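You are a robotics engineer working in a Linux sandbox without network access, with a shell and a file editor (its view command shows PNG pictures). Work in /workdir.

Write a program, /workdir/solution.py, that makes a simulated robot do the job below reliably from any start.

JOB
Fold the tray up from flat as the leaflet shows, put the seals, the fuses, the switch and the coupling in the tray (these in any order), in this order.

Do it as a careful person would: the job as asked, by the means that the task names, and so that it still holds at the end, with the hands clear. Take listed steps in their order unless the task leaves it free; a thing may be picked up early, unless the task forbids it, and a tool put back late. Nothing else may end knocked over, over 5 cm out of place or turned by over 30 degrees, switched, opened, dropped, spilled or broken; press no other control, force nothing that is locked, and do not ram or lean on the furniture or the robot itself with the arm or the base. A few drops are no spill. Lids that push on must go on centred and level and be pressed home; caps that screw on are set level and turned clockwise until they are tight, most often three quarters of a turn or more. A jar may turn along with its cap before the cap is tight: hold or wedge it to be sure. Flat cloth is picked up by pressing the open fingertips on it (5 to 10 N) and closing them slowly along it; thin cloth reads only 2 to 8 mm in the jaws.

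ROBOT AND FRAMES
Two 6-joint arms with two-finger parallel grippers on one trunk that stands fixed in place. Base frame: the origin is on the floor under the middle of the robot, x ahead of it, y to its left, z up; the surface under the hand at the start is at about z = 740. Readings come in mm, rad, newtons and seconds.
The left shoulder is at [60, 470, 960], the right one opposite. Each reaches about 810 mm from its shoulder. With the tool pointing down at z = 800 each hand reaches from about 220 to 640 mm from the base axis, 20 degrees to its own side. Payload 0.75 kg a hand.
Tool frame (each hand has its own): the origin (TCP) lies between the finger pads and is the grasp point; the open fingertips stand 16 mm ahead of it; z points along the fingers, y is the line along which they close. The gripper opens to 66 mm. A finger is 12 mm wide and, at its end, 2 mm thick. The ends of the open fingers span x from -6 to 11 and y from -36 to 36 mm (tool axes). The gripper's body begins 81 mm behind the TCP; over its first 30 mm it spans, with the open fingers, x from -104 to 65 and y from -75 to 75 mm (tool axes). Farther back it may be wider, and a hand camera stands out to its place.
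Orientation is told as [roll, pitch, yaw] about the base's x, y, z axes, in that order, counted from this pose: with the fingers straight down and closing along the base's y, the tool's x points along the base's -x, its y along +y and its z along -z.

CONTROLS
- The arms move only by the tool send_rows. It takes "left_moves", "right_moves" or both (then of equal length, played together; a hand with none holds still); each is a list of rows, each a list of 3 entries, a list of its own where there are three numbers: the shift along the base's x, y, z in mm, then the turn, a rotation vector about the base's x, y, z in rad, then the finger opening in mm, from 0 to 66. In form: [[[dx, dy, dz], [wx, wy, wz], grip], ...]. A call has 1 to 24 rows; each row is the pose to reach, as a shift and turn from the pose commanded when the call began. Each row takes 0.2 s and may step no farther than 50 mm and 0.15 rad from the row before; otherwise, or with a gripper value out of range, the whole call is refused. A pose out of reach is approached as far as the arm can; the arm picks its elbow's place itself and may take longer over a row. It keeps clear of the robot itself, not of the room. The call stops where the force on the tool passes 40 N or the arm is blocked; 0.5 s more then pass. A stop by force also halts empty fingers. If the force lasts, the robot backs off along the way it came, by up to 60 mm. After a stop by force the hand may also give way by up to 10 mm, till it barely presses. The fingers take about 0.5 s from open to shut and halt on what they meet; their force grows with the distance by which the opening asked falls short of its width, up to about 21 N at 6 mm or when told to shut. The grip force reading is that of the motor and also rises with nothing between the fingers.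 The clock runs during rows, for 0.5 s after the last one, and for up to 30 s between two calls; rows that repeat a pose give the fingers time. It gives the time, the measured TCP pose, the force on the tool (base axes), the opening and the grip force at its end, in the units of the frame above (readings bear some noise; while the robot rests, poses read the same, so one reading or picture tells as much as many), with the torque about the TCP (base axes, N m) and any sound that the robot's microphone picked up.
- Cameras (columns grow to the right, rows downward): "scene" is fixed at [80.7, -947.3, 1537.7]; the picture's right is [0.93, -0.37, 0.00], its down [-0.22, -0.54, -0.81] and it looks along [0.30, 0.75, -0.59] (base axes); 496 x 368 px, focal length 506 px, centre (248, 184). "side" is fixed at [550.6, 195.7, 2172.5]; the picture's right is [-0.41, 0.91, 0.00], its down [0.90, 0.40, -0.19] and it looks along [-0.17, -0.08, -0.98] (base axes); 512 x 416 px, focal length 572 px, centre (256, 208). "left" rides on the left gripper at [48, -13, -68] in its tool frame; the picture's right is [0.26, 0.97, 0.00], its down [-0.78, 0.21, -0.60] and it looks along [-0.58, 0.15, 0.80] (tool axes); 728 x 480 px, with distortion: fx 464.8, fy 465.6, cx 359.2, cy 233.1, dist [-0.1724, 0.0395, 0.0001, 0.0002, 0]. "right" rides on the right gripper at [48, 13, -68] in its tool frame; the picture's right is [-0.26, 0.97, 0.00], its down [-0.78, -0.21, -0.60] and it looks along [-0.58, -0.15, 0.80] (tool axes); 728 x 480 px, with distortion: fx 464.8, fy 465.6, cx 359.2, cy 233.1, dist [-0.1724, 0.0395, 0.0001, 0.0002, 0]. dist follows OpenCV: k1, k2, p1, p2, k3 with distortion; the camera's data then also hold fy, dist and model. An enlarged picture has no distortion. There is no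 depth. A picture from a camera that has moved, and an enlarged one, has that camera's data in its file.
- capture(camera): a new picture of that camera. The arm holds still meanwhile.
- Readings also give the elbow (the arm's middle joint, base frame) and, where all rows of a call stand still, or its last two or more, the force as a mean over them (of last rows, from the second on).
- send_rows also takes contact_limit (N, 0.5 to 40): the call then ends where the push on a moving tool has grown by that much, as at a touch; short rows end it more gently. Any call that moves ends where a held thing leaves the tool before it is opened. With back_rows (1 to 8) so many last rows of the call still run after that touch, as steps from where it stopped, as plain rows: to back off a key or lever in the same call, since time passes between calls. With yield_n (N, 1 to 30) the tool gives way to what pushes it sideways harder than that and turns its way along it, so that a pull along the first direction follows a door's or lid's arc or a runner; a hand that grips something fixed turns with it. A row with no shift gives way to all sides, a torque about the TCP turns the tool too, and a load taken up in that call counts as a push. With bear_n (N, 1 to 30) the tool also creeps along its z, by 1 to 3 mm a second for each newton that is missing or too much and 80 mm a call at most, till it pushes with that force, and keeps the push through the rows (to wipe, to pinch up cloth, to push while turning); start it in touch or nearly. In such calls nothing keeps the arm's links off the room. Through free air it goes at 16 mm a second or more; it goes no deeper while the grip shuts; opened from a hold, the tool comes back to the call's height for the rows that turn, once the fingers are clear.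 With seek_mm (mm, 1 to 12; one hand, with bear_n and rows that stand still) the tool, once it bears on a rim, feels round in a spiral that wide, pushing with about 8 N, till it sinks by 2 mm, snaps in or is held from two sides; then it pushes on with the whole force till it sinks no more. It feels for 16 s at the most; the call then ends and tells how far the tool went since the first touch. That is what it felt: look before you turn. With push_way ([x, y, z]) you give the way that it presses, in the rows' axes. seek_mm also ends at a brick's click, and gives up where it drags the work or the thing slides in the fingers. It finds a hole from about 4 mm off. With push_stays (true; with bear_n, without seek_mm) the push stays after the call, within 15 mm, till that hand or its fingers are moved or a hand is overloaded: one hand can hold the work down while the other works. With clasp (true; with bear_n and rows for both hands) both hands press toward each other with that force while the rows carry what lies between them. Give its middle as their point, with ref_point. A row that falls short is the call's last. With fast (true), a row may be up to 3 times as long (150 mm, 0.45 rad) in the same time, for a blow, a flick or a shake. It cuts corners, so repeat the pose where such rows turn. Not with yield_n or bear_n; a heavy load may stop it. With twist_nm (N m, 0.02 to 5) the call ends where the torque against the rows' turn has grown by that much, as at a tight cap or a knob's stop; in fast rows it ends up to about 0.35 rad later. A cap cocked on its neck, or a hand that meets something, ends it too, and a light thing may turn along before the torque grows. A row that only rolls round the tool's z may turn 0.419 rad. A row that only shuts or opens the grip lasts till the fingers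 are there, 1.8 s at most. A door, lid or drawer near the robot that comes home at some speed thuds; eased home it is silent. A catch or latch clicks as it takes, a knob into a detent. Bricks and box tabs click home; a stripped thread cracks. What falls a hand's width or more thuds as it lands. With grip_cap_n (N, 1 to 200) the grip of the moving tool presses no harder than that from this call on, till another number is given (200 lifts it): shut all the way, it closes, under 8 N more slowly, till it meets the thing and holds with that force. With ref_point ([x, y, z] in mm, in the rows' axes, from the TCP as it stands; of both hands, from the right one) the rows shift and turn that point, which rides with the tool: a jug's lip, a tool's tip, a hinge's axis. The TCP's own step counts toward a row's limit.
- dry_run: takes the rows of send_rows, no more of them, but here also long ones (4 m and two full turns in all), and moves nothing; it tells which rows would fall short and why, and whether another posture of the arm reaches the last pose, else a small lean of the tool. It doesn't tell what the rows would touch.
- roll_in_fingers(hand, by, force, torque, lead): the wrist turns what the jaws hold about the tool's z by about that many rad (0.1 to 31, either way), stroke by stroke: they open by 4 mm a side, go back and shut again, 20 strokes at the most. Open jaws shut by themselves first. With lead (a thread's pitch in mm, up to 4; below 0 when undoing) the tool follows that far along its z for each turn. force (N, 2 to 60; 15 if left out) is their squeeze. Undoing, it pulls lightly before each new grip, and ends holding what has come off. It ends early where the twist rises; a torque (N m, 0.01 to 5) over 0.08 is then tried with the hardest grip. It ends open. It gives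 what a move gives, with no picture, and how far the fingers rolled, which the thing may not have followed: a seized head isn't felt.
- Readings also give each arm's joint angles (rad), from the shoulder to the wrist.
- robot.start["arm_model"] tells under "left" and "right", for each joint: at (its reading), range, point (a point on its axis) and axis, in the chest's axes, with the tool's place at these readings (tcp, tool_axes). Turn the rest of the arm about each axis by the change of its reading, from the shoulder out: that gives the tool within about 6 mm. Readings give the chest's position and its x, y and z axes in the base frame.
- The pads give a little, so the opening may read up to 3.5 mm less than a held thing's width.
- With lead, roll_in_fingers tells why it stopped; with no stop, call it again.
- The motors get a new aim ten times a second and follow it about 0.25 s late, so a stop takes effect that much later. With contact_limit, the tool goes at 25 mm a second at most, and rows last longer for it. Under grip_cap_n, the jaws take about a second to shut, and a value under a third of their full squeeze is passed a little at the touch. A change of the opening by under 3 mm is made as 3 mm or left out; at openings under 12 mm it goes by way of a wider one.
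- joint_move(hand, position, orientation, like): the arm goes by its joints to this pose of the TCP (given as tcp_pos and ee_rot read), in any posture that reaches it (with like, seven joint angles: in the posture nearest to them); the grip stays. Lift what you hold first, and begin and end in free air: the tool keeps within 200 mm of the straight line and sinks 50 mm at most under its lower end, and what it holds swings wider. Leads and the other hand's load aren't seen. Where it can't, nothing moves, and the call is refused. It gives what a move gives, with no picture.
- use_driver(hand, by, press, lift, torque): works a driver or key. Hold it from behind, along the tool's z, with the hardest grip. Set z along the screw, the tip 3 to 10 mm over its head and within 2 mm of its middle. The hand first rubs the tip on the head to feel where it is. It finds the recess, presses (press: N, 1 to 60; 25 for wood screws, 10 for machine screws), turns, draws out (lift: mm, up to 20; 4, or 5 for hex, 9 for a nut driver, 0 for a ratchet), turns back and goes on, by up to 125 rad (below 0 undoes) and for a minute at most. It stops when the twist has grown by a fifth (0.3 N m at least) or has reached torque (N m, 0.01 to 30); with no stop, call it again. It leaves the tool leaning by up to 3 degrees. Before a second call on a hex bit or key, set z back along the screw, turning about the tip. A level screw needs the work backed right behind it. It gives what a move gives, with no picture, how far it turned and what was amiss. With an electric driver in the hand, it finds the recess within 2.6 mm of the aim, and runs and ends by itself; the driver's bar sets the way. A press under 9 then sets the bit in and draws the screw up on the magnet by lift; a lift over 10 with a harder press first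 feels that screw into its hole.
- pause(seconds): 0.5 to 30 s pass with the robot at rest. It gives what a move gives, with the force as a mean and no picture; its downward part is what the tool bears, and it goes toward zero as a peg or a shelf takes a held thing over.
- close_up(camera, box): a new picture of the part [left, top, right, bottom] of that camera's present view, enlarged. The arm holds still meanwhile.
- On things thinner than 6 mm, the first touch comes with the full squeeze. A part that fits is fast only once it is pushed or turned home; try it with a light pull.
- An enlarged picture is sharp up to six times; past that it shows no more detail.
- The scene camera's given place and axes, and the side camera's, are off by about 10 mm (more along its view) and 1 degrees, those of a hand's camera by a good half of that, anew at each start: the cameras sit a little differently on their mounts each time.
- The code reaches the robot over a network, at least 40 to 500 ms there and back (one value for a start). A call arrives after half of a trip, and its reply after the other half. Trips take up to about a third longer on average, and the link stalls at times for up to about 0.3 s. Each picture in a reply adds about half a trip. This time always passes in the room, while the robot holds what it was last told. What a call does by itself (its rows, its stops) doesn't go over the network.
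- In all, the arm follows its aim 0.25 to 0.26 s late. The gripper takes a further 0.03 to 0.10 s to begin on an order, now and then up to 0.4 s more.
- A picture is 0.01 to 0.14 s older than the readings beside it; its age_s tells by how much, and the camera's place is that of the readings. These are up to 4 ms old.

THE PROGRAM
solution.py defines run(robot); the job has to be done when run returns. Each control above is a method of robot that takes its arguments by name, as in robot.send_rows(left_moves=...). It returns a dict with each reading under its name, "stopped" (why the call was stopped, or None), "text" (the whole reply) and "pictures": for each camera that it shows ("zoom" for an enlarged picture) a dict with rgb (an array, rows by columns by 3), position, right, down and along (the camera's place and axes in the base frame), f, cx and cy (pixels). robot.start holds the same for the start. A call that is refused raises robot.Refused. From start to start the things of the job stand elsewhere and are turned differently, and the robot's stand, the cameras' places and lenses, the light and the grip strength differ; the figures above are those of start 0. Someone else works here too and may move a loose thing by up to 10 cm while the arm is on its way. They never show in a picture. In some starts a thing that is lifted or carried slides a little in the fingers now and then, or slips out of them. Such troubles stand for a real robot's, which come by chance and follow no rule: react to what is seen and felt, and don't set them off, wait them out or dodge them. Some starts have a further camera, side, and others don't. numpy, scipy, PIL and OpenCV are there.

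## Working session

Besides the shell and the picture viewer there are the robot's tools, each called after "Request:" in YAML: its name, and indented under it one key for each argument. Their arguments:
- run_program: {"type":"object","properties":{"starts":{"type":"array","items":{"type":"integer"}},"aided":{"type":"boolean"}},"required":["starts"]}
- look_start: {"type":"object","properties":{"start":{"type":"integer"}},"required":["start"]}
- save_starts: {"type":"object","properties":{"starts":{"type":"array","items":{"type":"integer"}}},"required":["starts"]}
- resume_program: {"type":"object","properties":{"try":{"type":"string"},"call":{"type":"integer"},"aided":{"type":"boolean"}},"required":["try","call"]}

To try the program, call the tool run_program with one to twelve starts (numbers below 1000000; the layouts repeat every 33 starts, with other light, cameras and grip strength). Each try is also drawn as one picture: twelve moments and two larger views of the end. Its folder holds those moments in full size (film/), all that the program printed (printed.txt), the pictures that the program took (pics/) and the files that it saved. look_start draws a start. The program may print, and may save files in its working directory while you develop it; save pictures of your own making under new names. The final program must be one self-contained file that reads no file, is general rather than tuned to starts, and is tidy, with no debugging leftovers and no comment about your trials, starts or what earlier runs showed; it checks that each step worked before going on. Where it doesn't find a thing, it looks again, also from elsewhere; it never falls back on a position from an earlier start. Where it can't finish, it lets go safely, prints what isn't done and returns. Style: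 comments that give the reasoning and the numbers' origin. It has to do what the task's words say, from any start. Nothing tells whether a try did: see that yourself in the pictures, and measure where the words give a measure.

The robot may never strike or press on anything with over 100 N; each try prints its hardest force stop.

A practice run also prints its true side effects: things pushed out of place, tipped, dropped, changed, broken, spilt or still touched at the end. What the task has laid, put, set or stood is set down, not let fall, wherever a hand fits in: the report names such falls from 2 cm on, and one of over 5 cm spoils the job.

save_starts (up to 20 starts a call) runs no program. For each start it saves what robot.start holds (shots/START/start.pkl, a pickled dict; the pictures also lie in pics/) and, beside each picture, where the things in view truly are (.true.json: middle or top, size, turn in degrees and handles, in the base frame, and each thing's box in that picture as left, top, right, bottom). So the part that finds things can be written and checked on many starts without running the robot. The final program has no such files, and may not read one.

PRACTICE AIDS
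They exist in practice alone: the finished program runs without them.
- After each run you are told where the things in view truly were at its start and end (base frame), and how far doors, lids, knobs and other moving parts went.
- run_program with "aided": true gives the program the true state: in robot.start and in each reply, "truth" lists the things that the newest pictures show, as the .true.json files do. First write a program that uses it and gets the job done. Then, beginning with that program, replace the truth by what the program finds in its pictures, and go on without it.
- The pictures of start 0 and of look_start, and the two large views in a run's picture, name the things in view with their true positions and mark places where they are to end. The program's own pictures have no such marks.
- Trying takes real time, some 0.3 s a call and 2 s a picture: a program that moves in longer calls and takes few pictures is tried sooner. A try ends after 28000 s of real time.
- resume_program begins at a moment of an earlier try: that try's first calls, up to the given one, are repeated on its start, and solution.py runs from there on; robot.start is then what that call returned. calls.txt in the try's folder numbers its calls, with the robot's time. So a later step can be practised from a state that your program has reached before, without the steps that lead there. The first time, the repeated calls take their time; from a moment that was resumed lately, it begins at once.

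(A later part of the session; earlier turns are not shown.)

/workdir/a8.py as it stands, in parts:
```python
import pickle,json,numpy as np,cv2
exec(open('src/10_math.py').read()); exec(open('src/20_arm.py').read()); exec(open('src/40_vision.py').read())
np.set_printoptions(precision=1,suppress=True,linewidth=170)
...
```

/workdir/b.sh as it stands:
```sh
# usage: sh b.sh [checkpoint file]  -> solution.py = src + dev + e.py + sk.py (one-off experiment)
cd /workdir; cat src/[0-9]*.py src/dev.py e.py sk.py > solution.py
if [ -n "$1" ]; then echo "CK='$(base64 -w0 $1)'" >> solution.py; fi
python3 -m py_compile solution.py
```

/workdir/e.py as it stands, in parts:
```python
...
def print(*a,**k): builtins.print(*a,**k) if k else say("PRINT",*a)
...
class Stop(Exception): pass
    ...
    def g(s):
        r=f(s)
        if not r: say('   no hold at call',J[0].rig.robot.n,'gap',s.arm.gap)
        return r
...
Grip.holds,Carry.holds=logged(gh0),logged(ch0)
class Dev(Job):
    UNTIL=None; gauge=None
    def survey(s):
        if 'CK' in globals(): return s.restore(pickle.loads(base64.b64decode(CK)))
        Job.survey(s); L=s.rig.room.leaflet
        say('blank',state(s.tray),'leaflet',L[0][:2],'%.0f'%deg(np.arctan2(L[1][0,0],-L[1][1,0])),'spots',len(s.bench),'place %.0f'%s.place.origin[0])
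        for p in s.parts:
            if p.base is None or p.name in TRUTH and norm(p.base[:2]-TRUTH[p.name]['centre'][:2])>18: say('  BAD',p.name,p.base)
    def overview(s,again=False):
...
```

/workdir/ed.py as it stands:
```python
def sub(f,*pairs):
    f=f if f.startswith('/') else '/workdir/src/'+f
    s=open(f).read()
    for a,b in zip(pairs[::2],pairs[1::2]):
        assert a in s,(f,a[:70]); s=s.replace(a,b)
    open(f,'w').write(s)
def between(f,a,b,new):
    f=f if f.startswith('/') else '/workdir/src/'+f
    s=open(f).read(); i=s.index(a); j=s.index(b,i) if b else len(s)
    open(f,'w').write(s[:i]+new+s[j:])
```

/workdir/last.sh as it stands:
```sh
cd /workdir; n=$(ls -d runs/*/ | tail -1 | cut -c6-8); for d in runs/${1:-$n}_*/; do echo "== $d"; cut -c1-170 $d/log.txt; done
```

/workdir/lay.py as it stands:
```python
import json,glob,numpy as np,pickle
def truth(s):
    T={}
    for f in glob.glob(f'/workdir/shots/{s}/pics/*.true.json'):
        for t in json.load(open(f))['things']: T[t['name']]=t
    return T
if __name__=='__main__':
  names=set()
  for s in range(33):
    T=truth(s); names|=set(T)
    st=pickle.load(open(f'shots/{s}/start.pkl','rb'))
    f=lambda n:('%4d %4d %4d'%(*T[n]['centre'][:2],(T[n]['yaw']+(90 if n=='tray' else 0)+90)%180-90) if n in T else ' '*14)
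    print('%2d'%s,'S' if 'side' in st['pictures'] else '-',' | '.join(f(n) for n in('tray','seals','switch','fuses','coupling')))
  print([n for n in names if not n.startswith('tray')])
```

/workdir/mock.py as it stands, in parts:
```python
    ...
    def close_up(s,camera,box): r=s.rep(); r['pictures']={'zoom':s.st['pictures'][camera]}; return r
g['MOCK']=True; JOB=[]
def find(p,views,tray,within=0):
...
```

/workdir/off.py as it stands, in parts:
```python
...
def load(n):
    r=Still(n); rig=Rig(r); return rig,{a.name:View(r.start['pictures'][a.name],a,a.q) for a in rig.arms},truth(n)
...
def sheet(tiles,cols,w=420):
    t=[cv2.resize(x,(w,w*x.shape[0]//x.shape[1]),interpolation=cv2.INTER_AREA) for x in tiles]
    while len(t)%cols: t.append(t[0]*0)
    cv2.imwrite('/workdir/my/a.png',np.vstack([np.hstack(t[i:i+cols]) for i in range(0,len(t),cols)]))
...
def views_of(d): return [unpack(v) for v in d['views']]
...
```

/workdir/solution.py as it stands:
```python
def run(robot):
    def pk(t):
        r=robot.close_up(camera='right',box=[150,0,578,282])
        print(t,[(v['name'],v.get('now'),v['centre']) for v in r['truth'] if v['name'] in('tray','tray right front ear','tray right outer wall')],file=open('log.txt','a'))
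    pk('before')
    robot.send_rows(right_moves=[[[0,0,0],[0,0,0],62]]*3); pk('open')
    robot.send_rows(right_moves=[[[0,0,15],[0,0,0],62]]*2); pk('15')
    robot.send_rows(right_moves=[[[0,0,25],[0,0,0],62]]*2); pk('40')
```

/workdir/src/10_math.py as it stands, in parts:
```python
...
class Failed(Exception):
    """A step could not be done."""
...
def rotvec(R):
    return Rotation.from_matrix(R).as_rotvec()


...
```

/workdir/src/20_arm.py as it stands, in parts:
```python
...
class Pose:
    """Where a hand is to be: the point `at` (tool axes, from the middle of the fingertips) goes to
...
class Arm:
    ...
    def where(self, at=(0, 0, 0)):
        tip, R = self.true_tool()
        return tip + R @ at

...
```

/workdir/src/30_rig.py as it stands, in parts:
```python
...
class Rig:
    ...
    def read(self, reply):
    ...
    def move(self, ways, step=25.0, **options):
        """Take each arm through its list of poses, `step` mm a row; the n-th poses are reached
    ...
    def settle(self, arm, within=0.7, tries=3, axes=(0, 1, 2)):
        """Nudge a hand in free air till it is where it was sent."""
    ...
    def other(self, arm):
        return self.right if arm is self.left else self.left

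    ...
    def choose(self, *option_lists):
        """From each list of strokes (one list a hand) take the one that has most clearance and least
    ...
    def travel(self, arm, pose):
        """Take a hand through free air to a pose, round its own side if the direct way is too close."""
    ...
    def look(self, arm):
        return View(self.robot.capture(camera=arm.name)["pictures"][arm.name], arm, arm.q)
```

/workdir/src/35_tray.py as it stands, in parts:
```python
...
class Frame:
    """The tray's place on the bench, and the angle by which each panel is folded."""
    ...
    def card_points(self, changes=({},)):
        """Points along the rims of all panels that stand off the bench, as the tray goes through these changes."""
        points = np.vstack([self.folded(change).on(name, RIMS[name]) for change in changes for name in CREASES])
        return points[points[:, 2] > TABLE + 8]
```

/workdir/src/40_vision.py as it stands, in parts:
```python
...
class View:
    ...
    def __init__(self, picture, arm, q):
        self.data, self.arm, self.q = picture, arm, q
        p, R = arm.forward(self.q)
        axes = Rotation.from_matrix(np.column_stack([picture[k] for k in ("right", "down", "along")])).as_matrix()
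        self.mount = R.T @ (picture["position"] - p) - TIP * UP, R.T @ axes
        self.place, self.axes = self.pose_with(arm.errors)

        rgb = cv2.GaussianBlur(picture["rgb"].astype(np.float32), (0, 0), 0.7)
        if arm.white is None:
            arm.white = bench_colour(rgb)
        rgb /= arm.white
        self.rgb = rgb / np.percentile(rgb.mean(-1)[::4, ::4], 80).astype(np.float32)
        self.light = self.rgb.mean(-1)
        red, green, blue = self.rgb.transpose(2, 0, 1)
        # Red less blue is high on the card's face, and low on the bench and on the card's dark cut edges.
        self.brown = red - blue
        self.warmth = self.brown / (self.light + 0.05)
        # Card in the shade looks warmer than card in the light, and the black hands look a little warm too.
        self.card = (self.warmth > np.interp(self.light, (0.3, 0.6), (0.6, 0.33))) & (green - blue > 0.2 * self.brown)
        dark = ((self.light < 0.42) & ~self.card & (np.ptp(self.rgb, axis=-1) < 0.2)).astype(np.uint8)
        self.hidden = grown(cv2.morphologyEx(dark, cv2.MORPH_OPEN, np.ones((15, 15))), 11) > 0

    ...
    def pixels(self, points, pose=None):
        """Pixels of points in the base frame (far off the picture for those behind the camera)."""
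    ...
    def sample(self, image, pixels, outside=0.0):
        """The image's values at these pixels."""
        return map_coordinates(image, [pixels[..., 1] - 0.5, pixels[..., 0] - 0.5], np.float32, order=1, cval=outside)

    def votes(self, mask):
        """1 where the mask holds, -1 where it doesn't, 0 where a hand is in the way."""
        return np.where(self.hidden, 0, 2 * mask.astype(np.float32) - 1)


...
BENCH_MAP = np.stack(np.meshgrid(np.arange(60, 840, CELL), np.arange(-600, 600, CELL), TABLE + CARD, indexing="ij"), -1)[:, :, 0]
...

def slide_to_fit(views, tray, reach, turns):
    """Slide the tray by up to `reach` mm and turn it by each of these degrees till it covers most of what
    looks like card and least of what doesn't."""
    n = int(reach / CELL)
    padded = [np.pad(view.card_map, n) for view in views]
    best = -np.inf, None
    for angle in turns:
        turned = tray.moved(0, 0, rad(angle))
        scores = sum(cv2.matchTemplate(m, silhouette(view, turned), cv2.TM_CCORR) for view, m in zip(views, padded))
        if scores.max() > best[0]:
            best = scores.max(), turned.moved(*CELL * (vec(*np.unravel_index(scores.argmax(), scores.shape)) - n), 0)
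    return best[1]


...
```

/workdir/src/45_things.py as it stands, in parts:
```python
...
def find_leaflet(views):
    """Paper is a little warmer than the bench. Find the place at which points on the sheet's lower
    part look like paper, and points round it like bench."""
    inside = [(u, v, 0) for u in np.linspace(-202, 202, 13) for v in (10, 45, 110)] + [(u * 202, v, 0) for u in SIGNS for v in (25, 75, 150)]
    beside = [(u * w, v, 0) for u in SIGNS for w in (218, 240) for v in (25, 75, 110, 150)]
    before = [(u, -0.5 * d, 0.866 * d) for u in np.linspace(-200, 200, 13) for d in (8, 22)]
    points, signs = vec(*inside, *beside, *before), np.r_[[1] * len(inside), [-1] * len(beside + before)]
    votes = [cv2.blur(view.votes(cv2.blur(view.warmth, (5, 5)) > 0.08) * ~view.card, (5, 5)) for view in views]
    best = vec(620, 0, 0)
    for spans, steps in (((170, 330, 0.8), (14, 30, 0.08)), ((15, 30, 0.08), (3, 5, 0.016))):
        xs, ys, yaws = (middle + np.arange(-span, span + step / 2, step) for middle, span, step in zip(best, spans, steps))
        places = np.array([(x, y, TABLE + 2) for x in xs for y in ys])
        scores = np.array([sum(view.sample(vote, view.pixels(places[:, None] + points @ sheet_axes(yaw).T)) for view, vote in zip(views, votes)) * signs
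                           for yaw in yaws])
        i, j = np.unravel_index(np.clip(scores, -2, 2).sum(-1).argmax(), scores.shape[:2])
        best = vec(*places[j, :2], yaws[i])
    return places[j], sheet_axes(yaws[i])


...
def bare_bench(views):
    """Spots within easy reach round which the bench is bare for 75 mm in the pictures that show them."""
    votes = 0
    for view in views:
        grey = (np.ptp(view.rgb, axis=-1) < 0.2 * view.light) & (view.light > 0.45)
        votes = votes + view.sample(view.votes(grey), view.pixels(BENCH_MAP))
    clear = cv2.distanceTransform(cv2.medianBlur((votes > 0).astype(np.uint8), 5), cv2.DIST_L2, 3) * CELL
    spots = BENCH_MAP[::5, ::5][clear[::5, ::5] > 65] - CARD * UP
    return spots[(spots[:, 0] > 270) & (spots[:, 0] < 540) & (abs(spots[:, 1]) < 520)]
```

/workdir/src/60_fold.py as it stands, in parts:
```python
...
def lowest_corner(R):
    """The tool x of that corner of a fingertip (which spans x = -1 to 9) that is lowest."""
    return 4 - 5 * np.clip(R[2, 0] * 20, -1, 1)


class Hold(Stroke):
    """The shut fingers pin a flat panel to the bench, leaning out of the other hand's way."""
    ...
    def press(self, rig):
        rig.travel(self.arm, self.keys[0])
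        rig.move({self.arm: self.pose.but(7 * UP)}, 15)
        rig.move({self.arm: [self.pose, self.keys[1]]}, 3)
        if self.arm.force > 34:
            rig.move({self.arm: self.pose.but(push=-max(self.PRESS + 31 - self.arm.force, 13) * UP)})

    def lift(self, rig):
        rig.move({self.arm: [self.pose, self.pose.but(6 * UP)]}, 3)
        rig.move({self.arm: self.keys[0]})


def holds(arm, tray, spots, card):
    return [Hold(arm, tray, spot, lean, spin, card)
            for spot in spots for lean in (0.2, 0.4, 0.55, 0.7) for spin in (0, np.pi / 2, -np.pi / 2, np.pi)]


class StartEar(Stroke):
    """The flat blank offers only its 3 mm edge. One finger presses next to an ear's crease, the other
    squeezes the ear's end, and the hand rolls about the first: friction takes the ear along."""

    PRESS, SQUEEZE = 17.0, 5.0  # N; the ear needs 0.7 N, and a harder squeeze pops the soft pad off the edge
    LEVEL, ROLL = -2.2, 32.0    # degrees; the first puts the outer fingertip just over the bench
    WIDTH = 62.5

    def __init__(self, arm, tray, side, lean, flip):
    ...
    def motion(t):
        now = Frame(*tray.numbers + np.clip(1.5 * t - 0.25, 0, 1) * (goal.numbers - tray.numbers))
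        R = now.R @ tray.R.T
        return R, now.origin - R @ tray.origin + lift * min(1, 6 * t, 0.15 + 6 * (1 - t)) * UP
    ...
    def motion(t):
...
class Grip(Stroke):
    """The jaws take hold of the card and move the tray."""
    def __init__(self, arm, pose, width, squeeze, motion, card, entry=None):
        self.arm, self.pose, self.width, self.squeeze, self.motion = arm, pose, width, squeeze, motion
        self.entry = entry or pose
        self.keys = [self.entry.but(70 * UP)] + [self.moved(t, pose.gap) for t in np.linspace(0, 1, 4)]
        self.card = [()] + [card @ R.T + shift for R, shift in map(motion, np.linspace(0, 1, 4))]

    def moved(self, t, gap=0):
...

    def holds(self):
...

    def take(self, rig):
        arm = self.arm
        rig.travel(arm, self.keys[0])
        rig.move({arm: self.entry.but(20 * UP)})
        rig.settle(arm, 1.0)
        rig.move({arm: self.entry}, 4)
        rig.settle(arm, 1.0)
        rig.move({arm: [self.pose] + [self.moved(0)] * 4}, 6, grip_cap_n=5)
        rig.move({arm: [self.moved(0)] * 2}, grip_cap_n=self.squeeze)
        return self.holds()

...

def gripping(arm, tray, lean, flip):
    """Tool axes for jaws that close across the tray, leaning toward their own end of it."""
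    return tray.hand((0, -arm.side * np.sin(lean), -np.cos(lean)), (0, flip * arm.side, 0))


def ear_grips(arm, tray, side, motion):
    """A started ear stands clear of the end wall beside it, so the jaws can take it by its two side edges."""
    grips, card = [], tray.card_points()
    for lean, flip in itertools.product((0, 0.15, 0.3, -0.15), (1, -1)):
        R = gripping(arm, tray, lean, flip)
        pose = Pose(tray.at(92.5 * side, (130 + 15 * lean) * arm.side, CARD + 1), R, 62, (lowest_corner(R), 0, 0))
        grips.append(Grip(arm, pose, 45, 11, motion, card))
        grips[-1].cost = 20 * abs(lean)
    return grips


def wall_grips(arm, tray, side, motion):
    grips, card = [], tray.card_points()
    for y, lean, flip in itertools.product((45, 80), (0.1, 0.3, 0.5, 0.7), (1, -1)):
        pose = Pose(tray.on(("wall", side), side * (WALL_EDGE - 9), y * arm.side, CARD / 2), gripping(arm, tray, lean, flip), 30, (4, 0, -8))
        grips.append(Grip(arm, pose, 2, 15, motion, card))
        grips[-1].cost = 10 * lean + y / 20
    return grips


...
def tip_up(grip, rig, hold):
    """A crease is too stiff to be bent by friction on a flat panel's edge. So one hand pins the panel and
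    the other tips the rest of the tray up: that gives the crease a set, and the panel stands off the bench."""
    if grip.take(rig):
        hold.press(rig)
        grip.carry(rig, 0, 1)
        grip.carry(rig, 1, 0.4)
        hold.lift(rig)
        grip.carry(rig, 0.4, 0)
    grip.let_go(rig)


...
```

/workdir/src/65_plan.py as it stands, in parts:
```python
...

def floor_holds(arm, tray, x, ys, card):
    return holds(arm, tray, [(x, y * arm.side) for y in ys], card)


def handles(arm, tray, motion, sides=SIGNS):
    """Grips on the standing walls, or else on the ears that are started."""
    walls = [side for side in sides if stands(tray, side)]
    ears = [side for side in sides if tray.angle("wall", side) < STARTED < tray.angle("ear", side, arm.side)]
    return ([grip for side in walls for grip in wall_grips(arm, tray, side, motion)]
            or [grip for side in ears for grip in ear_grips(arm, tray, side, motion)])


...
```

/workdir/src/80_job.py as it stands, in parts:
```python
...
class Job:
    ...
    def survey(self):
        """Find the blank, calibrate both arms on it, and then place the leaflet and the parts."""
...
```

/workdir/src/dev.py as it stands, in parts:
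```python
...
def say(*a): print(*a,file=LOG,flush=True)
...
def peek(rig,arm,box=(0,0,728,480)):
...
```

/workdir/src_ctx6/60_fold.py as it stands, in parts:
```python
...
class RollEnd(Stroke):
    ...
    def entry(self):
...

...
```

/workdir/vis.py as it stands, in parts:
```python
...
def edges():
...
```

Request:
resume_program:
  try: "054_start64"
  call: 131
  aided: true

```text
start 64: the program ran to its end; ended at 305 s after 7 calls; force stops 0; side effects: spares right front ear is still touched; spares right side is still touched; picture: runs/057_start64/film.png
truly, at the start (base frame, mm): tray middle [467.0, -146.0, 741.0], turned -62.0 degrees; seals middle [455.0, 216.0, 751.0], turned 142.0 degrees; tray inside top [470.0, -145.0, 743.0], turned -62.0 degrees; fuses middle [512.0, -468.0, 750.0], turned -54.0 degrees; switch middle [341.0, 193.0, 752.0], turned -96.0 degrees; coupling middle [305.0, -204.0, 755.0], turned 137.0 degrees; tray front wall middle [385.0, -191.0, 741.0], turned to 0.0 degrees (shut 90.0, open 0.0); tray left inner wall middle [374.0, 25.0, 741.0], turned to 0.0 degrees (shut 90.0, open 0.0); tray right front ear middle [450.0, -308.0, 741.0], turned to 0.0 degrees (shut 90.0, open 0.0); tray left wall top middle [388.0, -1.0, 741.0], turned to 0.0 degrees (shut 90.0, open 0.0); tray left front ear middle [322.0, -72.0, 741.0], turned to 0.0 degrees (shut 90.0, open 0.0); tray left outer wall middle [403.0, -28.0, 741.0], turned to 0.0 degrees (shut 90.0, open 0.0); tray right outer wall middle [531.0, -265.0, 741.0], turned to 0.0 degrees (shut 90.0, open 0.0); tray right wall top middle [545.0, -292.0, 741.0], turned to 0.0 degrees (shut 90.0, open 0.0); tray right inner wall middle [559.0,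 -317.0, 741.0], turned to 0.0 degrees (shut 90.0, open 0.0); tray left back ear middle [484.0, 16.0, 741.0], turned to 0.0 degrees (shut 90.0, open 0.0)
truly, at the end (base frame, mm): tray middle [414.0, -9.0, 753.0], turned -90.0 degrees; seals middle [504.0, 391.0, 751.0], turned -180.0 degrees; tray inside top [418.0, -9.0, 754.0], turned -90.0 degrees; fuses middle [512.0, -468.0, 750.0], turned -54.0 degrees; switch middle [293.0, 344.0, 752.0], turned 179.0 degrees; coupling middle [295.0, -287.0, 755.0], turned 137.0 degrees; tray right front ear middle [324.0, -143.0, 770.0], turned to 7.7 degrees (shut 90.0, open 0.0); tray back wall middle [506.0, -8.0, 753.0], turned to 20.4 degrees (shut 90.0, open 0.0); tray right outer wall middle [415.0, -144.0, 757.0], turned to -1.3 degrees (shut 90.0, open 0.0); tray right wall top middle [415.0, -173.0, 757.0], turned to 0.1 degrees (shut 90.0, open 0.0); tray right inner wall middle [415.0, -203.0, 757.0], turned to 0.0 degrees (shut 90.0, open 0.0); tray front wall middle [321.0, -9.0, 762.0], turned to -0.0 degrees (shut 90.0, open 0.0); tray left back ear middle [504.0, 126.0, 749.0], turned to 0.5 degrees (shut 90.0, open 0.0); tray left outer wall middle [413.0, 126.0, 749.0], turned to 0.6 degrees (shut 90.0, open 0.0); tray right back ear middle [506.0, -142.0, 757.0], turned to -0.0 degrees (shut 90.0, open 0.0); tray left wall top middle [413.0, 156.0, 749.0], turned to -0.0 degrees (shut 90.0, open 0.0)
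truly, parts that move: tray front wall turns from 90 (shut) to 0 (open) degrees: 0 at the start, -0.1 to 0.2 on the way, -0 at the end; tray left inner wall turns from 90 (shut) to 0 (open) degrees: 0 at the start, 0 to 0 on the way, 0 at the end; tray right front ear turns from 90 (shut) to 0 (open) degrees: 0 at the start, 0 to 12 on the way, 7.7 at the end; tray left wall top turns from 90 (shut) to 0 (open) degrees: 0 at the start, 0 to 0 on the way, -0 at the end; tray left front ear turns from 90 (shut) to 0 (open) degrees: 0 at the start, 0 to 0 on the way, 0 at the end; tray left outer wall turns from 90 (shut) to 0 (open) degrees: 0 at the start, 0 to 0.9 on the way, 0.6 at the end; tray right outer wall turns from 90 (shut) to 0 (open) degrees: 0 at the start, -1.3 to 1 on the way, -1.3 at the end; tray right wall top turns from 90 (shut) to 0 (open) degrees: 0 at the start, 0 to 0.1 on the way, 0.1 at the end
```

```bash
cd /workdir; cat runs/057_start64/log.txt; python3 - <<'E'
import cv2,numpy as np,glob
fs=sorted(glob.glob('runs/057_start64/pics/*_zoom.png'))[-4:]
t=[cv2.resize(cv2.imread(f),(600,396)) for f in fs]
cv2.imwrite('my/a.png',np.vstack([np.hstack(t[:2]),np.hstack(t[2:4])])); print('ok')
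E
```

```text
before [('tray', None, [415.0, -3.0, 742.0]), ('tray right front ear', 11.6, [323.0, -137.0, 747.0]), ('tray right outer wall', 1.0, [415.0, -138.0, 742.0])]
open [('tray', None, [420.0, -2.0, 742.0]), ('tray right front ear', 10.2, [331.0, -137.0, 747.0]), ('tray right outer wall', 0.4, [423.0, -137.0, 742.0])]
15 [('tray', None, [416.0, -7.0, 742.0]), ('tray right front ear', 9.3, [326.0, -142.0, 746.0]), ('tray right outer wall', 0.0, [417.0, -142.0, 742.0])]
40 [('tray', None, [414.0, -9.0, 753.0]), ('tray right front ear', 7.7, [324.0, -143.0, 770.0]), ('tray right outer wall', -1.3, [415.0, -144.0, 757.0])]
ok
```

View /workdir/my/a.png

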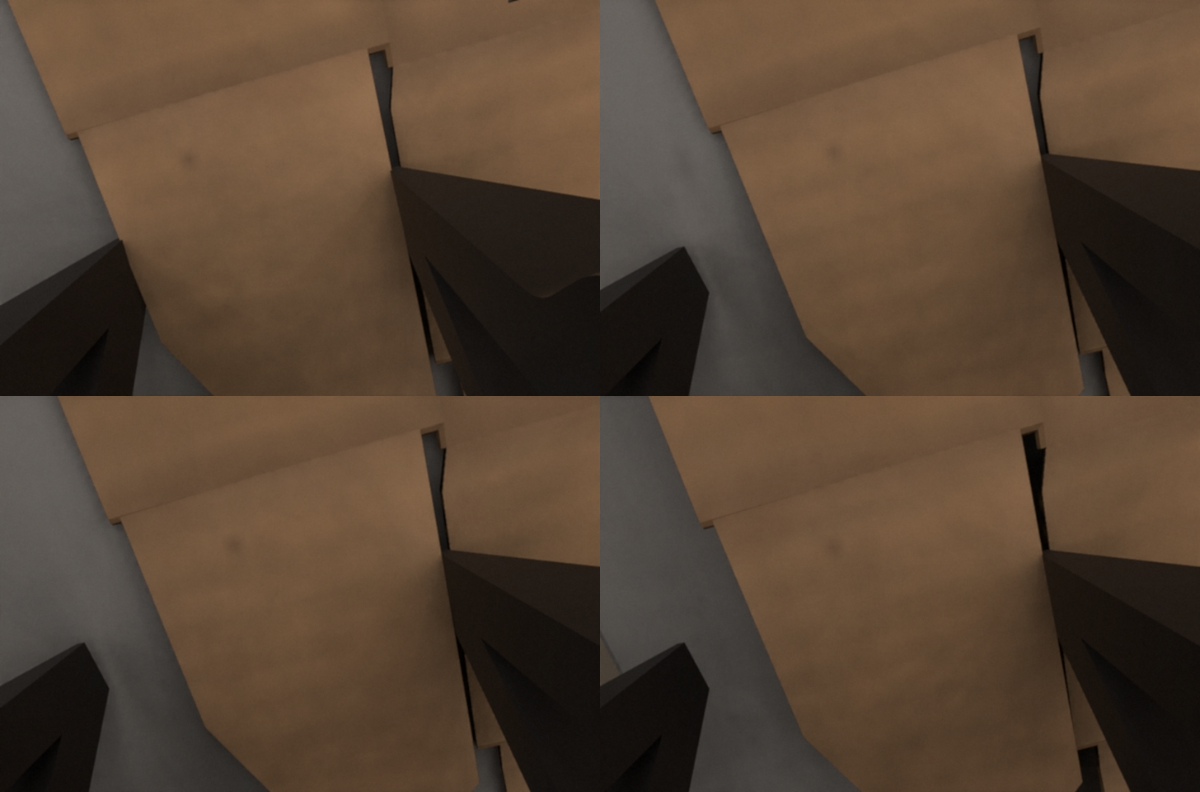

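```bash
cd /workdir; cat > d7.py <<'E'
from off import *
tiles=[]
for run in sorted(glob.glob('runs/054_*'))+['runs/053_start1']:
    f=sorted(glob.glob(run+'/survey*.vw'),key=lambda f:int(f.split('survey')[-1][:-3]))
    if not f: continue
    d=pickle.load(open(f[0],'rb')); ck=pickle.load(open(sorted(glob.glob(run+'/ck*.pk'),key=lambda f:int(f.split('ck')[-1][:-3]))[0],'rb'))
    for v in d['views']: v['errors']=ck['arms'][v['arm']=='right']['errors']
    vs=views_of(d)
    M=np.stack(np.meshgrid(np.arange(60,900,3.),np.arange(-800,800,3.),740.,indexing='ij'),-1)[:,:,0]
    acc=np.zeros(M.shape); n=np.zeros(M.shape[:2])
    for v in vs:
        uv=v.pixels(M); w=v.sample(v.free,uv); n+=w
        for c in range(3): acc[...,c]+=w*v.sample(v.rgb[...,c],uv)
    im=np.clip(acc/np.maximum(n,1e-3)[...,None]*190,0,255).astype(np.uint8)[...,::-1].copy()
    for s in ck['bench']: cv2.circle(im,(int((s[1]+800)/3),int((s[0]-60)/3)),1,(0,255,0),-1)
    for x in range(200,900,100): cv2.line(im,(0,int((x-60)/3)),(12,int((x-60)/3)),(0,0,255))
    tiles.append(im[::-1,::-1])
sheet(tiles,2,600); print('ok')
E
python3 d7.py
```

```text
Traceback (most recent call last):
  File "/workdir/d7.py", line 4, in <module>
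    f=sorted(glob.glob(run+'/survey*.vw'),key=lambda f:int(f.split('survey')[-1][:-3]))
  File "/workdir/d7.py", line 4, in <lambda>
    f=sorted(glob.glob(run+'/survey*.vw'),key=lambda f:int(f.split('survey')[-1][:-3]))
                                                       ~~~^^^^^^^^^^^^^^^^^^^^^^^^^^^^
ValueError: invalid literal for int() with base 10: ''
```

View /workdir/my/a.png

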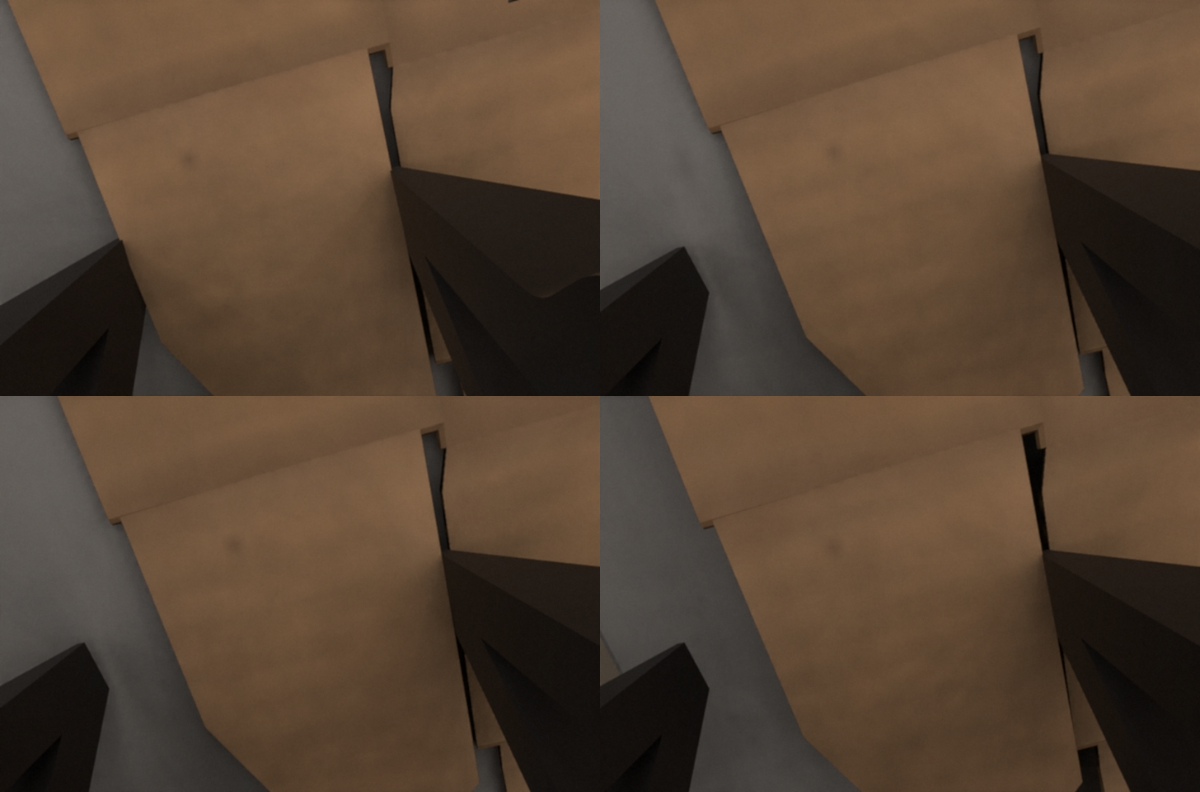

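```bash
cd /workdir; sed -i "s#/survey\*.vw#/survey[0-9]*.vw#" d7.py; python3 d7.py
```

```text
ok
```

View /workdir/my/a.png

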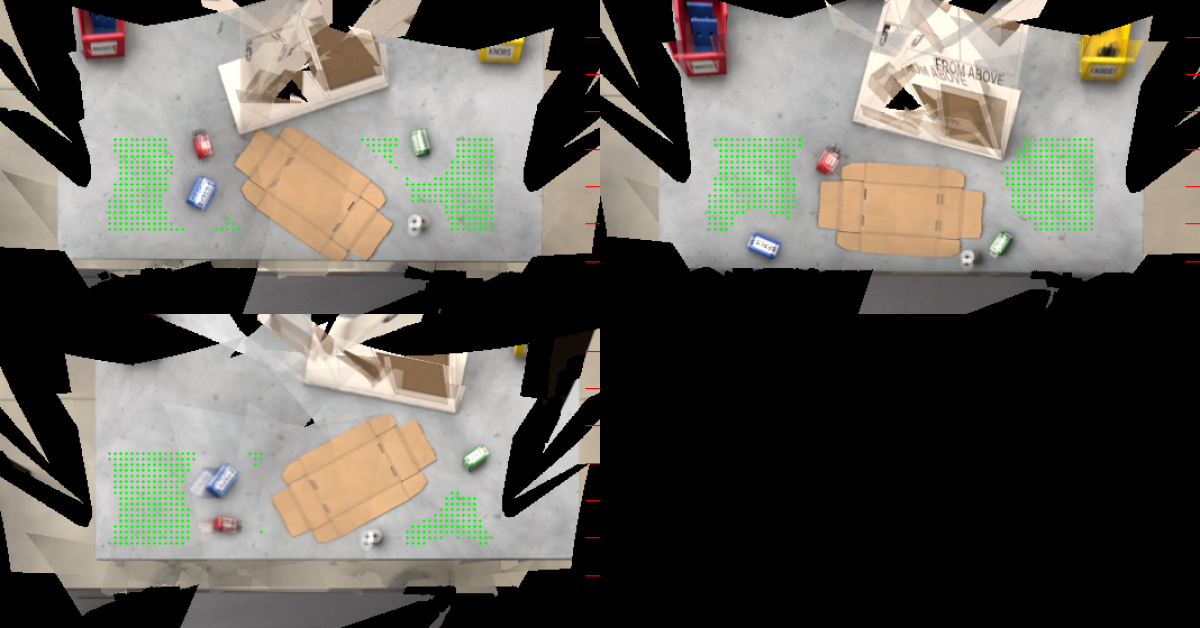

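```bash
cd /workdir; python3 - <<'E'
from ed import *
sub('45_things.py','''    """Spots within easy reach round which the bench is bare for 75 mm in the pictures that show them."""''','''    """Spots within easy reach round which the bench is bare for 65 mm in the pictures that show them."""''',
'''        grey = (np.ptp(view.rgb, axis=-1) < 0.2 * view.light) & (view.light > 0.45)
''','''        grey = (np.ptp(view.rgb, axis=-1) < 0.2 * view.light) & (view.light > 0.45) & ~view.warm
''','''cv2.blur(view.votes(cv2.blur(view.warmth, (5, 5)) > 0.08) * ~view.card, (5, 5))''','''cv2.blur(view.votes(view.warm) * ~view.card, (5, 5))''',
'''"""Paper is a little warmer than the bench. Find the place at which points on the sheet's lower
    part look like paper, and points round it like bench."""''','''"""The place at which points on the sheet's lower part look like paper, and points round it like bench."""''')
sub('40_vision.py','''        self.warmth = self.brown / (self.light + 0.05)
''','''        warmth = self.brown / (self.light + 0.05)
        self.warm = cv2.blur(warmth, (5, 5)) > 0.08   # paper and the floor are a little warmer than the bench
''','(self.warmth > np.interp','(warmth > np.interp')
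E
grep -n "\.warmth" src/*.py; ls runs/*/survey*.vw | wc -l; ls runs/*/survey*.vw | tr '\n' ' '
cat > d7.py <<'E'
from off import *
tiles=[]
for f in sorted(glob.glob('runs/*/survey.vw')+glob.glob('runs/*/survey16.vw'))[-12:]:
    d=pickle.load(open(f,'rb')); run=f.rsplit('/',1)[0]
    cks=sorted(glob.glob(run+'/ck*.pk'),key=lambda f:int(f.split('ck')[-1][:-3]))
    if cks:
        ck=pickle.load(open(cks[0],'rb'))
        for v in d['views']: v['errors']=ck['arms'][v['arm']=='right']['errors']
    vs=views_of(d)
    M=np.stack(np.meshgrid(np.arange(60,900,3.),np.arange(-800,800,3.),740.,indexing='ij'),-1)[:,:,0]
    acc=np.zeros(M.shape); n=np.zeros(M.shape[:2]); wa=n*0
    for v in vs:
        uv=v.pixels(M); w=v.sample(v.free,uv); n+=w; wa+=w*v.sample(v.brown/(v.light+.05),uv)
        for c in range(3): acc[...,c]+=w*v.sample(v.rgb[...,c],uv)
    wa/=np.maximum(n,1e-3)
    im=np.clip(acc/np.maximum(n,1e-3)[...,None]*190,0,255).astype(np.uint8)[...,::-1].copy()
    sp=bare_bench(vs)
    for s in sp: cv2.circle(im,(int((s[1]+800)/3),int((s[0]-60)/3)),1,(0,255,0),-1)
    print(run,len(sp),sp.min(0)[:2],sp.max(0)[:2],'warmth pct',[ '%.2f'%x for x in np.percentile(wa[(n>.9)&(abs(M[...,1])>400)&(M[...,0]<560)],(5,30,60,80,95))])
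    tiles.append(im[::-1,::-1])
sheet(tiles,3,420); print('ok')
E
python3 d7.py
```

```text
12
runs/050_start11/survey.vw runs/050_start20/survey.vw runs/050_start28/survey.vw runs/052_start1/survey.vw runs/053_start1/survey.vw runs/054_start53/survey16.vw runs/054_start61/survey16.vw runs/054_start64/survey153.vw runs/054_start64/survey16.vw runs/054_start64/survey171.vw runs/054_start64/survey189.vw runs/054_start64/survey207.vw runs/050_start11 224 [ 285. -495.] [525. 510.] warmth pct ['-0.01', '0.01', '0.11', '0.53', '0.72']
runs/050_start20 334 [ 285. -510.] [525. 510.] warmth pct ['-0.01', '0.01', '0.06', '0.20', '0.69']
runs/050_start28 364 [ 285. -510.] [525. 510.] warmth pct ['-0.00', '0.01', '0.04', '0.27', '0.68']
runs/052_start1 416 [ 285. -510.] [525. 510.] warmth pct ['-0.00', '0.01', '0.05', '0.31', '0.58']
runs/053_start1 417 [ 285. -510.] [525. 510.] warmth pct ['-0.00', '0.01', '0.05', '0.31', '0.57']
runs/054_start53 368 [ 285. -510.] [525. 510.] warmth pct ['-0.00', '0.01', '0.02', '0.15', '0.19']
runs/054_start61 431 [ 285. -510.] [525. 510.] warmth pct ['-0.00', '0.00', '0.01', '0.14', '0.20']
runs/054_start64 259 [ 315. -495.] [525. 480.] warmth pct ['-0.00', '0.01', '0.12', '0.14', '0.18']
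ok
```

View /workdir/my/a.png

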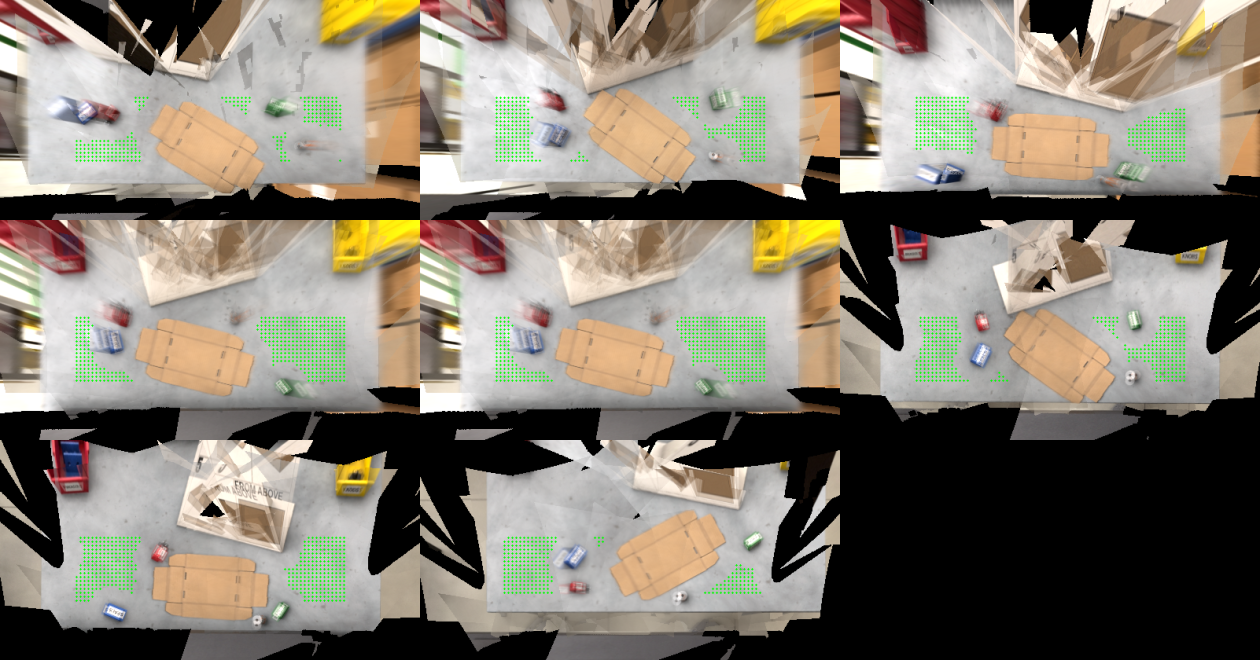

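```bash
cd /workdir; python3 - <<'E'
from ed import *
between('60_fold.py','    def take(self, rig):','def gripping','''    def arrive(self, rig):
        rig.move({self.arm: self.entry}, 4)
        rig.settle(self.arm, 1.0)

    def take(self, rig):
        arm = self.arm
        rig.travel(arm, self.keys[0])
        rig.move({arm: self.entry.but(20 * UP)})
        rig.settle(arm, 1.0)
        self.arrive(rig)
        rig.move({arm: [self.pose] + [self.moved(0)] * 4}, 6, grip_cap_n=5)
        rig.move({arm: [self.moved(0)] * 2}, grip_cap_n=self.squeeze)
        return self.holds()

    def carry(self, rig, start, end):
        rig.move({self.arm: [self.moved(t) for t in np.linspace(start, end, 13)[1:]]}, 10)
        self.done = end

    def let_go(self, rig):
        open_ = self.arm.goal.but(gap=self.pose.gap)
        rig.move({self.arm: [open_] * 3})
        self.leave(rig)
        rig.move({self.arm: open_.but(70 * UP)}, 15)

    def leave(self, rig):
        pass


''')
between('60_fold.py','def ear_grips','def wall_grips','''class EarGrip(Grip):
    """A started ear stands clear of the end wall beside it, so the jaws can take it by its two side edges.
    The slit between the two is a little narrower than a fingertip, which jams there if it is too low."""

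    OVER = 2.2  # mm over the end wall; where the jaws take it, the ear's edge is 3 to 6 mm over it

    def __init__(self, arm, tray, side, lean, flip, motion, card):
        R = gripping(arm, tray, lean, flip)
        pose = Pose(tray.at(92.5 * side, (134 + 15 * lean) * arm.side, CARD + self.OVER), R, 62, (lowest_corner(R), 0, 0))
        super().__init__(arm, pose, 45, 11, motion, card)
        self.tray, self.cost = tray, 20 * abs(lean)

    def arrive(self, rig):
        """The cameras give the height only to 2 mm, so the inner finger feels for the end wall."""
        arm = self.arm
        rig.move({arm: self.pose.but(-(self.OVER + 2.5) * UP)}, 3)
        self.pose = self.pose.but(np.clip(arm.where(self.pose.at)[2] - TABLE - CARD, -2.5, 2.5) * UP)
        rig.move({arm: self.pose}, 3)
        rig.settle(arm, 0.6, axes=(2,))

    def leave(self, rig):
        """If the blank rises with the open jaws, it is put back, and the other hand holds it down."""
        arm, low = self.arm, self.arm.goal
        before = rig.look(arm)
        rig.move({arm: low.but(30 * UP)}, 15)
        if came_along(before, rig.look(arm), low.tip):
            rig.move({arm: low}, 8)
            R, shift = self.motion(self.done)
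            tray = Frame(*(R @ self.tray.origin + shift)[:2], self.tray.yaw + rotvec(R)[2], self.tray.folds)
            _, strokes = rig.choose([self], floor_holds(rig.other(arm), tray, 0, (-30, 10, 50), tray.card_points()))
            if not strokes:
                raise Failed("the blank sticks to a finger")
            strokes[1].press(rig)
            rig.move({arm: low.but(30 * UP)}, 8)
            strokes[1].lift(rig)


def ear_grips(arm, tray, side, motion):
    card = tray.card_points()
    return [EarGrip(arm, tray, side, lean, flip, motion, card) for lean in (0, 0.15, 0.3, -0.15) for flip in (1, -1)]


''')
sub('60_fold.py','''        self.entry = entry or pose
''','''        self.entry, self.done = entry or pose, 0   # done: how far the motion has gone
''','''class StartEar(Stroke):''','''def floor_holds(arm, tray, x, ys, card):
    return [Hold(arm, tray, (x, y * arm.side), lean, spin, card)
            for y in ys for lean in (0.2, 0.4, 0.55, 0.7) for spin in (0, np.pi / 2, -np.pi / 2, np.pi)]


class StartEar(Stroke):''','        grip.carry(rig, 0.4, 0)','        grip.carry(rig, 0.4, 0.02)')
between('60_fold.py','def holds(arm, tray, spots','def floor_holds','')
between('65_plan.py','def floor_holds','def handles','')
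sub('40_vision.py','''def slide_to_fit(''','''def came_along(before, now, point):
    """Whether the card round a point has kept its place in a moving hand's pictures, and not its place on the bench."""
    spots = BENCH_MAP[norm(BENCH_MAP - point, axis=-1) < 55]
    was = before.sample(before.votes(before.card), before.pixels(spots))
    along, stayed = (was @ now.sample(now.votes(now.card), view.pixels(spots)) for view in (before, now))
    return along > stayed


def slide_to_fit(''')
s=open('e.py').read()
if 'ca0' not in s:
    s=s.replace('class Dev(Job):','''ca0,ar0=came_along,EarGrip.arrive
def came_along(before,now,point):
    spots = BENCH_MAP[norm(BENCH_MAP - point, axis=-1) < 55]
    was = before.sample(before.votes(before.card), before.pixels(spots))
    say('    along %.2f stayed %.2f'%tuple(was @ now.sample(now.votes(now.card), view.pixels(spots))/(was@was) for view in (before, now))); return ca0(before,now,point)
def arrive(s,rig):
    z=s.pose.point[2]; ar0(s,rig); say('    touch %.1f, at %.1f'%(s.pose.point[2]-z,s.arm.where(s.pose.at)[2]-s.pose.point[2]))
EarGrip.arrive=arrive
class Dev(Job):''')
    open('e.py','w').write(s)
s=open('mock.py').read().replace("g['MOCK']=True;","g['MOCK']=True; g['came_along']=lambda *a:False;"); open('mock.py','w').write(s)
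E
grep -n "holds(" src/*.py | cut -c1-140
cat > sk.py <<'E'
def setup(job):
    job.UNTIL=1
    t0=Grip.take
    def take(s,rig):
        r=t0(s,rig); say('  gap',s.arm.gap,peek(rig,s.arm,(150,0,578,282))); return r
    Grip.take=take
E
sh b.sh runs/054_start64/ck113.pk
```

```text
src/60_fold.py:46:def floor_holds(arm, tray, x, ys, card):
src/60_fold.py:125:    def holds(self):
src/60_fold.py:140:        return self.holds()
src/60_fold.py:190:            _, strokes = rig.choose([self], floor_holds(rig.other(arm), tray, 0, (-30, 10, 50), tray.card_points()))
src/65_plan.py:48:            pins = floor_holds(other, tray, 88 * side, (-10, 20, 50, 80), tipped_points(tray, wall, motion))
src/65_plan.py:59:                     rig.choose(wall_pushes(arm, tray, side, bend), floor_holds(rig.other(arm), tray, -12 * side, (10, 30,
src/65_plan.py:64:    pins = floor_holds(rig.other(arm), tray, 0, (10, 40, 70), tray.card_points())
src/65_plan.py:73:        pins = floor_holds(arm, tray, 0, [135], tipped_points(tray, outer, motion))
src/65_plan.py:77:                rig.choose(end_rolls(arm, tray), floor_holds(other, tray, 0, (10, 40, 60), tray.card_points())), after)
src/70_parts.py:28:    def holds(self):
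src/70_parts.py:40:        if not self.holds():
src/70_parts.py:49:            if self.holds():   # not to be let fall
src/70_parts.py:52:        held = self.holds()
```

Request:
resume_program:
  try: "054_start64"
  call: 113
  aided: true

```text
start 64: the program ran to its end; ended at 320 s after 30 calls; force stops 0; side effects: none; picture: runs/058_start64/film.png
truly, at the start (base frame, mm): tray middle [467.0, -146.0, 741.0], turned -62.0 degrees; seals middle [455.0, 216.0, 751.0], turned 142.0 degrees; tray inside top [470.0, -145.0, 743.0], turned -62.0 degrees; fuses middle [512.0, -468.0, 750.0], turned -54.0 degrees; switch middle [341.0, 193.0, 752.0], turned -96.0 degrees; coupling middle [305.0, -204.0, 755.0], turned 137.0 degrees; tray front wall middle [385.0, -191.0, 741.0], turned to 0.0 degrees (shut 90.0, open 0.0); tray left inner wall middle [374.0, 25.0, 741.0], turned to 0.0 degrees (shut 90.0, open 0.0); tray right front ear middle [450.0, -308.0, 741.0], turned to 0.0 degrees (shut 90.0, open 0.0); tray left wall top middle [388.0, -1.0, 741.0], turned to 0.0 degrees (shut 90.0, open 0.0); tray left front ear middle [322.0, -72.0, 741.0], turned to 0.0 degrees (shut 90.0, open 0.0); tray left outer wall middle [403.0, -28.0, 741.0], turned to 0.0 degrees (shut 90.0, open 0.0); tray right outer wall middle [531.0, -265.0, 741.0], turned to 0.0 degrees (shut 90.0, open 0.0); tray right wall top middle [545.0, -292.0, 741.0], turned to 0.0 degrees (shut 90.0, open 0.0); tray right inner wall middle [559.0, -317.0, 741.0], turned to 0.0 degrees (shut 90.0, open 0.0); tray left back ear middle [484.0, 16.0, 741.0], turned to 0.0 degrees (shut 90.0, open 0.0)
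truly, at the end (base frame, mm): tray middle [417.0, -2.0, 741.0], turned -91.0 degrees; seals middle [504.0, 391.0, 751.0], turned -180.0 degrees; tray inside top [421.0, -2.0, 743.0], turned -91.0 degrees; fuses middle [512.0, -468.0, 750.0], turned -54.0 degrees; switch middle [293.0, 344.0, 752.0], turned 179.0 degrees; coupling middle [295.0, -287.0, 755.0], turned 137.0 degrees; tray right inner wall middle [415.0, -196.0, 742.0], turned to -0.0 degrees (shut 90.0, open 0.0); tray left inner wall middle [419.0, 193.0, 743.0], turned to 0.0 degrees (shut 90.0, open 0.0); tray right front ear middle [324.0, -134.0, 748.0], turned to 13.2 degrees (shut 90.0, open 0.0); tray right wall top middle [415.0, -167.0, 742.0], turned to 0.0 degrees (shut 90.0, open 0.0); tray left wall top middle [418.0, 163.0, 742.0], turned to -0.0 degrees (shut 90.0, open 0.0); tray left front ear middle [326.0, 134.0, 742.0], turned to 0.3 degrees (shut 90.0, open 0.0); tray right outer wall middle [415.0, -137.0, 742.0], turned to 0.3 degrees (shut 90.0, open 0.0); tray left outer wall middle [418.0, 133.0, 742.0], turned to 0.8 degrees (shut 90.0, open 0.0); tray right back ear middle [506.0, -137.0, 750.0], turned to 0.0 degrees (shut 90.0, open 0.0); tray left back ear middle [508.0, 132.0, 750.0], turned to 0.0 degrees (shut 90.0, open 0.0)
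truly, parts that move: tray front wall turns from 90 (shut) to 0 (open) degrees: 0 at the start, -0.2 to 2.6 on the way, 0.4 at the end; tray left inner wall turns from 90 (shut) to 0 (open) degrees: 0 at the start, 0 to 0 on the way, 0 at the end; tray right front ear turns from 90 (shut) to 0 (open) degrees: 0 at the start, 0 to 14.3 on the way, 13.2 at the end; tray left wall top turns from 90 (shut) to 0 (open) degrees: 0 at the start, 0 to 0 on the way, -0 at the end; tray left front ear turns from 90 (shut) to 0 (open) degrees: 0 at the start, 0 to 0.3 on the way, 0.3 at the end; tray left outer wall turns from 90 (shut) to 0 (open) degrees: 0 at the start, 0 to 3.2 on the way, 0.8 at the end; tray right outer wall turns from 90 (shut) to 0 (open) degrees: 0 at the start, 0 to 3.6 on the way, 0.3 at the end; tray right wall top turns from 90 (shut) to 0 (open) degrees: 0 at the start, 0 to 0.1 on the way, 0 at the end
```

```bash
cd /workdir; sh last.sh
```

```text
== runs/058_start64/
113 lift a long wall r 6
    touch 1.0, at -0.2
  gap 44.9 rfe=11.3 @[[413.0, -3.0, 742.0]]
   force call 128 25 33
    along 0.55 stayed 0.96
    408 0 -1 w+=20 | 0.98 
undone ['fold the tray', 'put the switch in the tray', 'put the seals in the tray', 'put the fuses in the tray', 'put the coupling in the tray'] calls 143 t 320 real 73
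```

```bash
cd /workdir; cat > sk.py <<'E'
def setup(job):
    job.UNTIL=1
    t0=Grip.take
    def take(s,rig):
        r=t0(s,rig); s.pose=s.pose.but(-4*UP); rig.move({s.arm:[s.moved(0)]*3}); say('  gap',s.arm.gap,peek(rig,s.arm,(150,0,578,282))); return r
    Grip.take=take
E
sh b.sh runs/054_start64/ck113.pk
```

```text
(no output)
```

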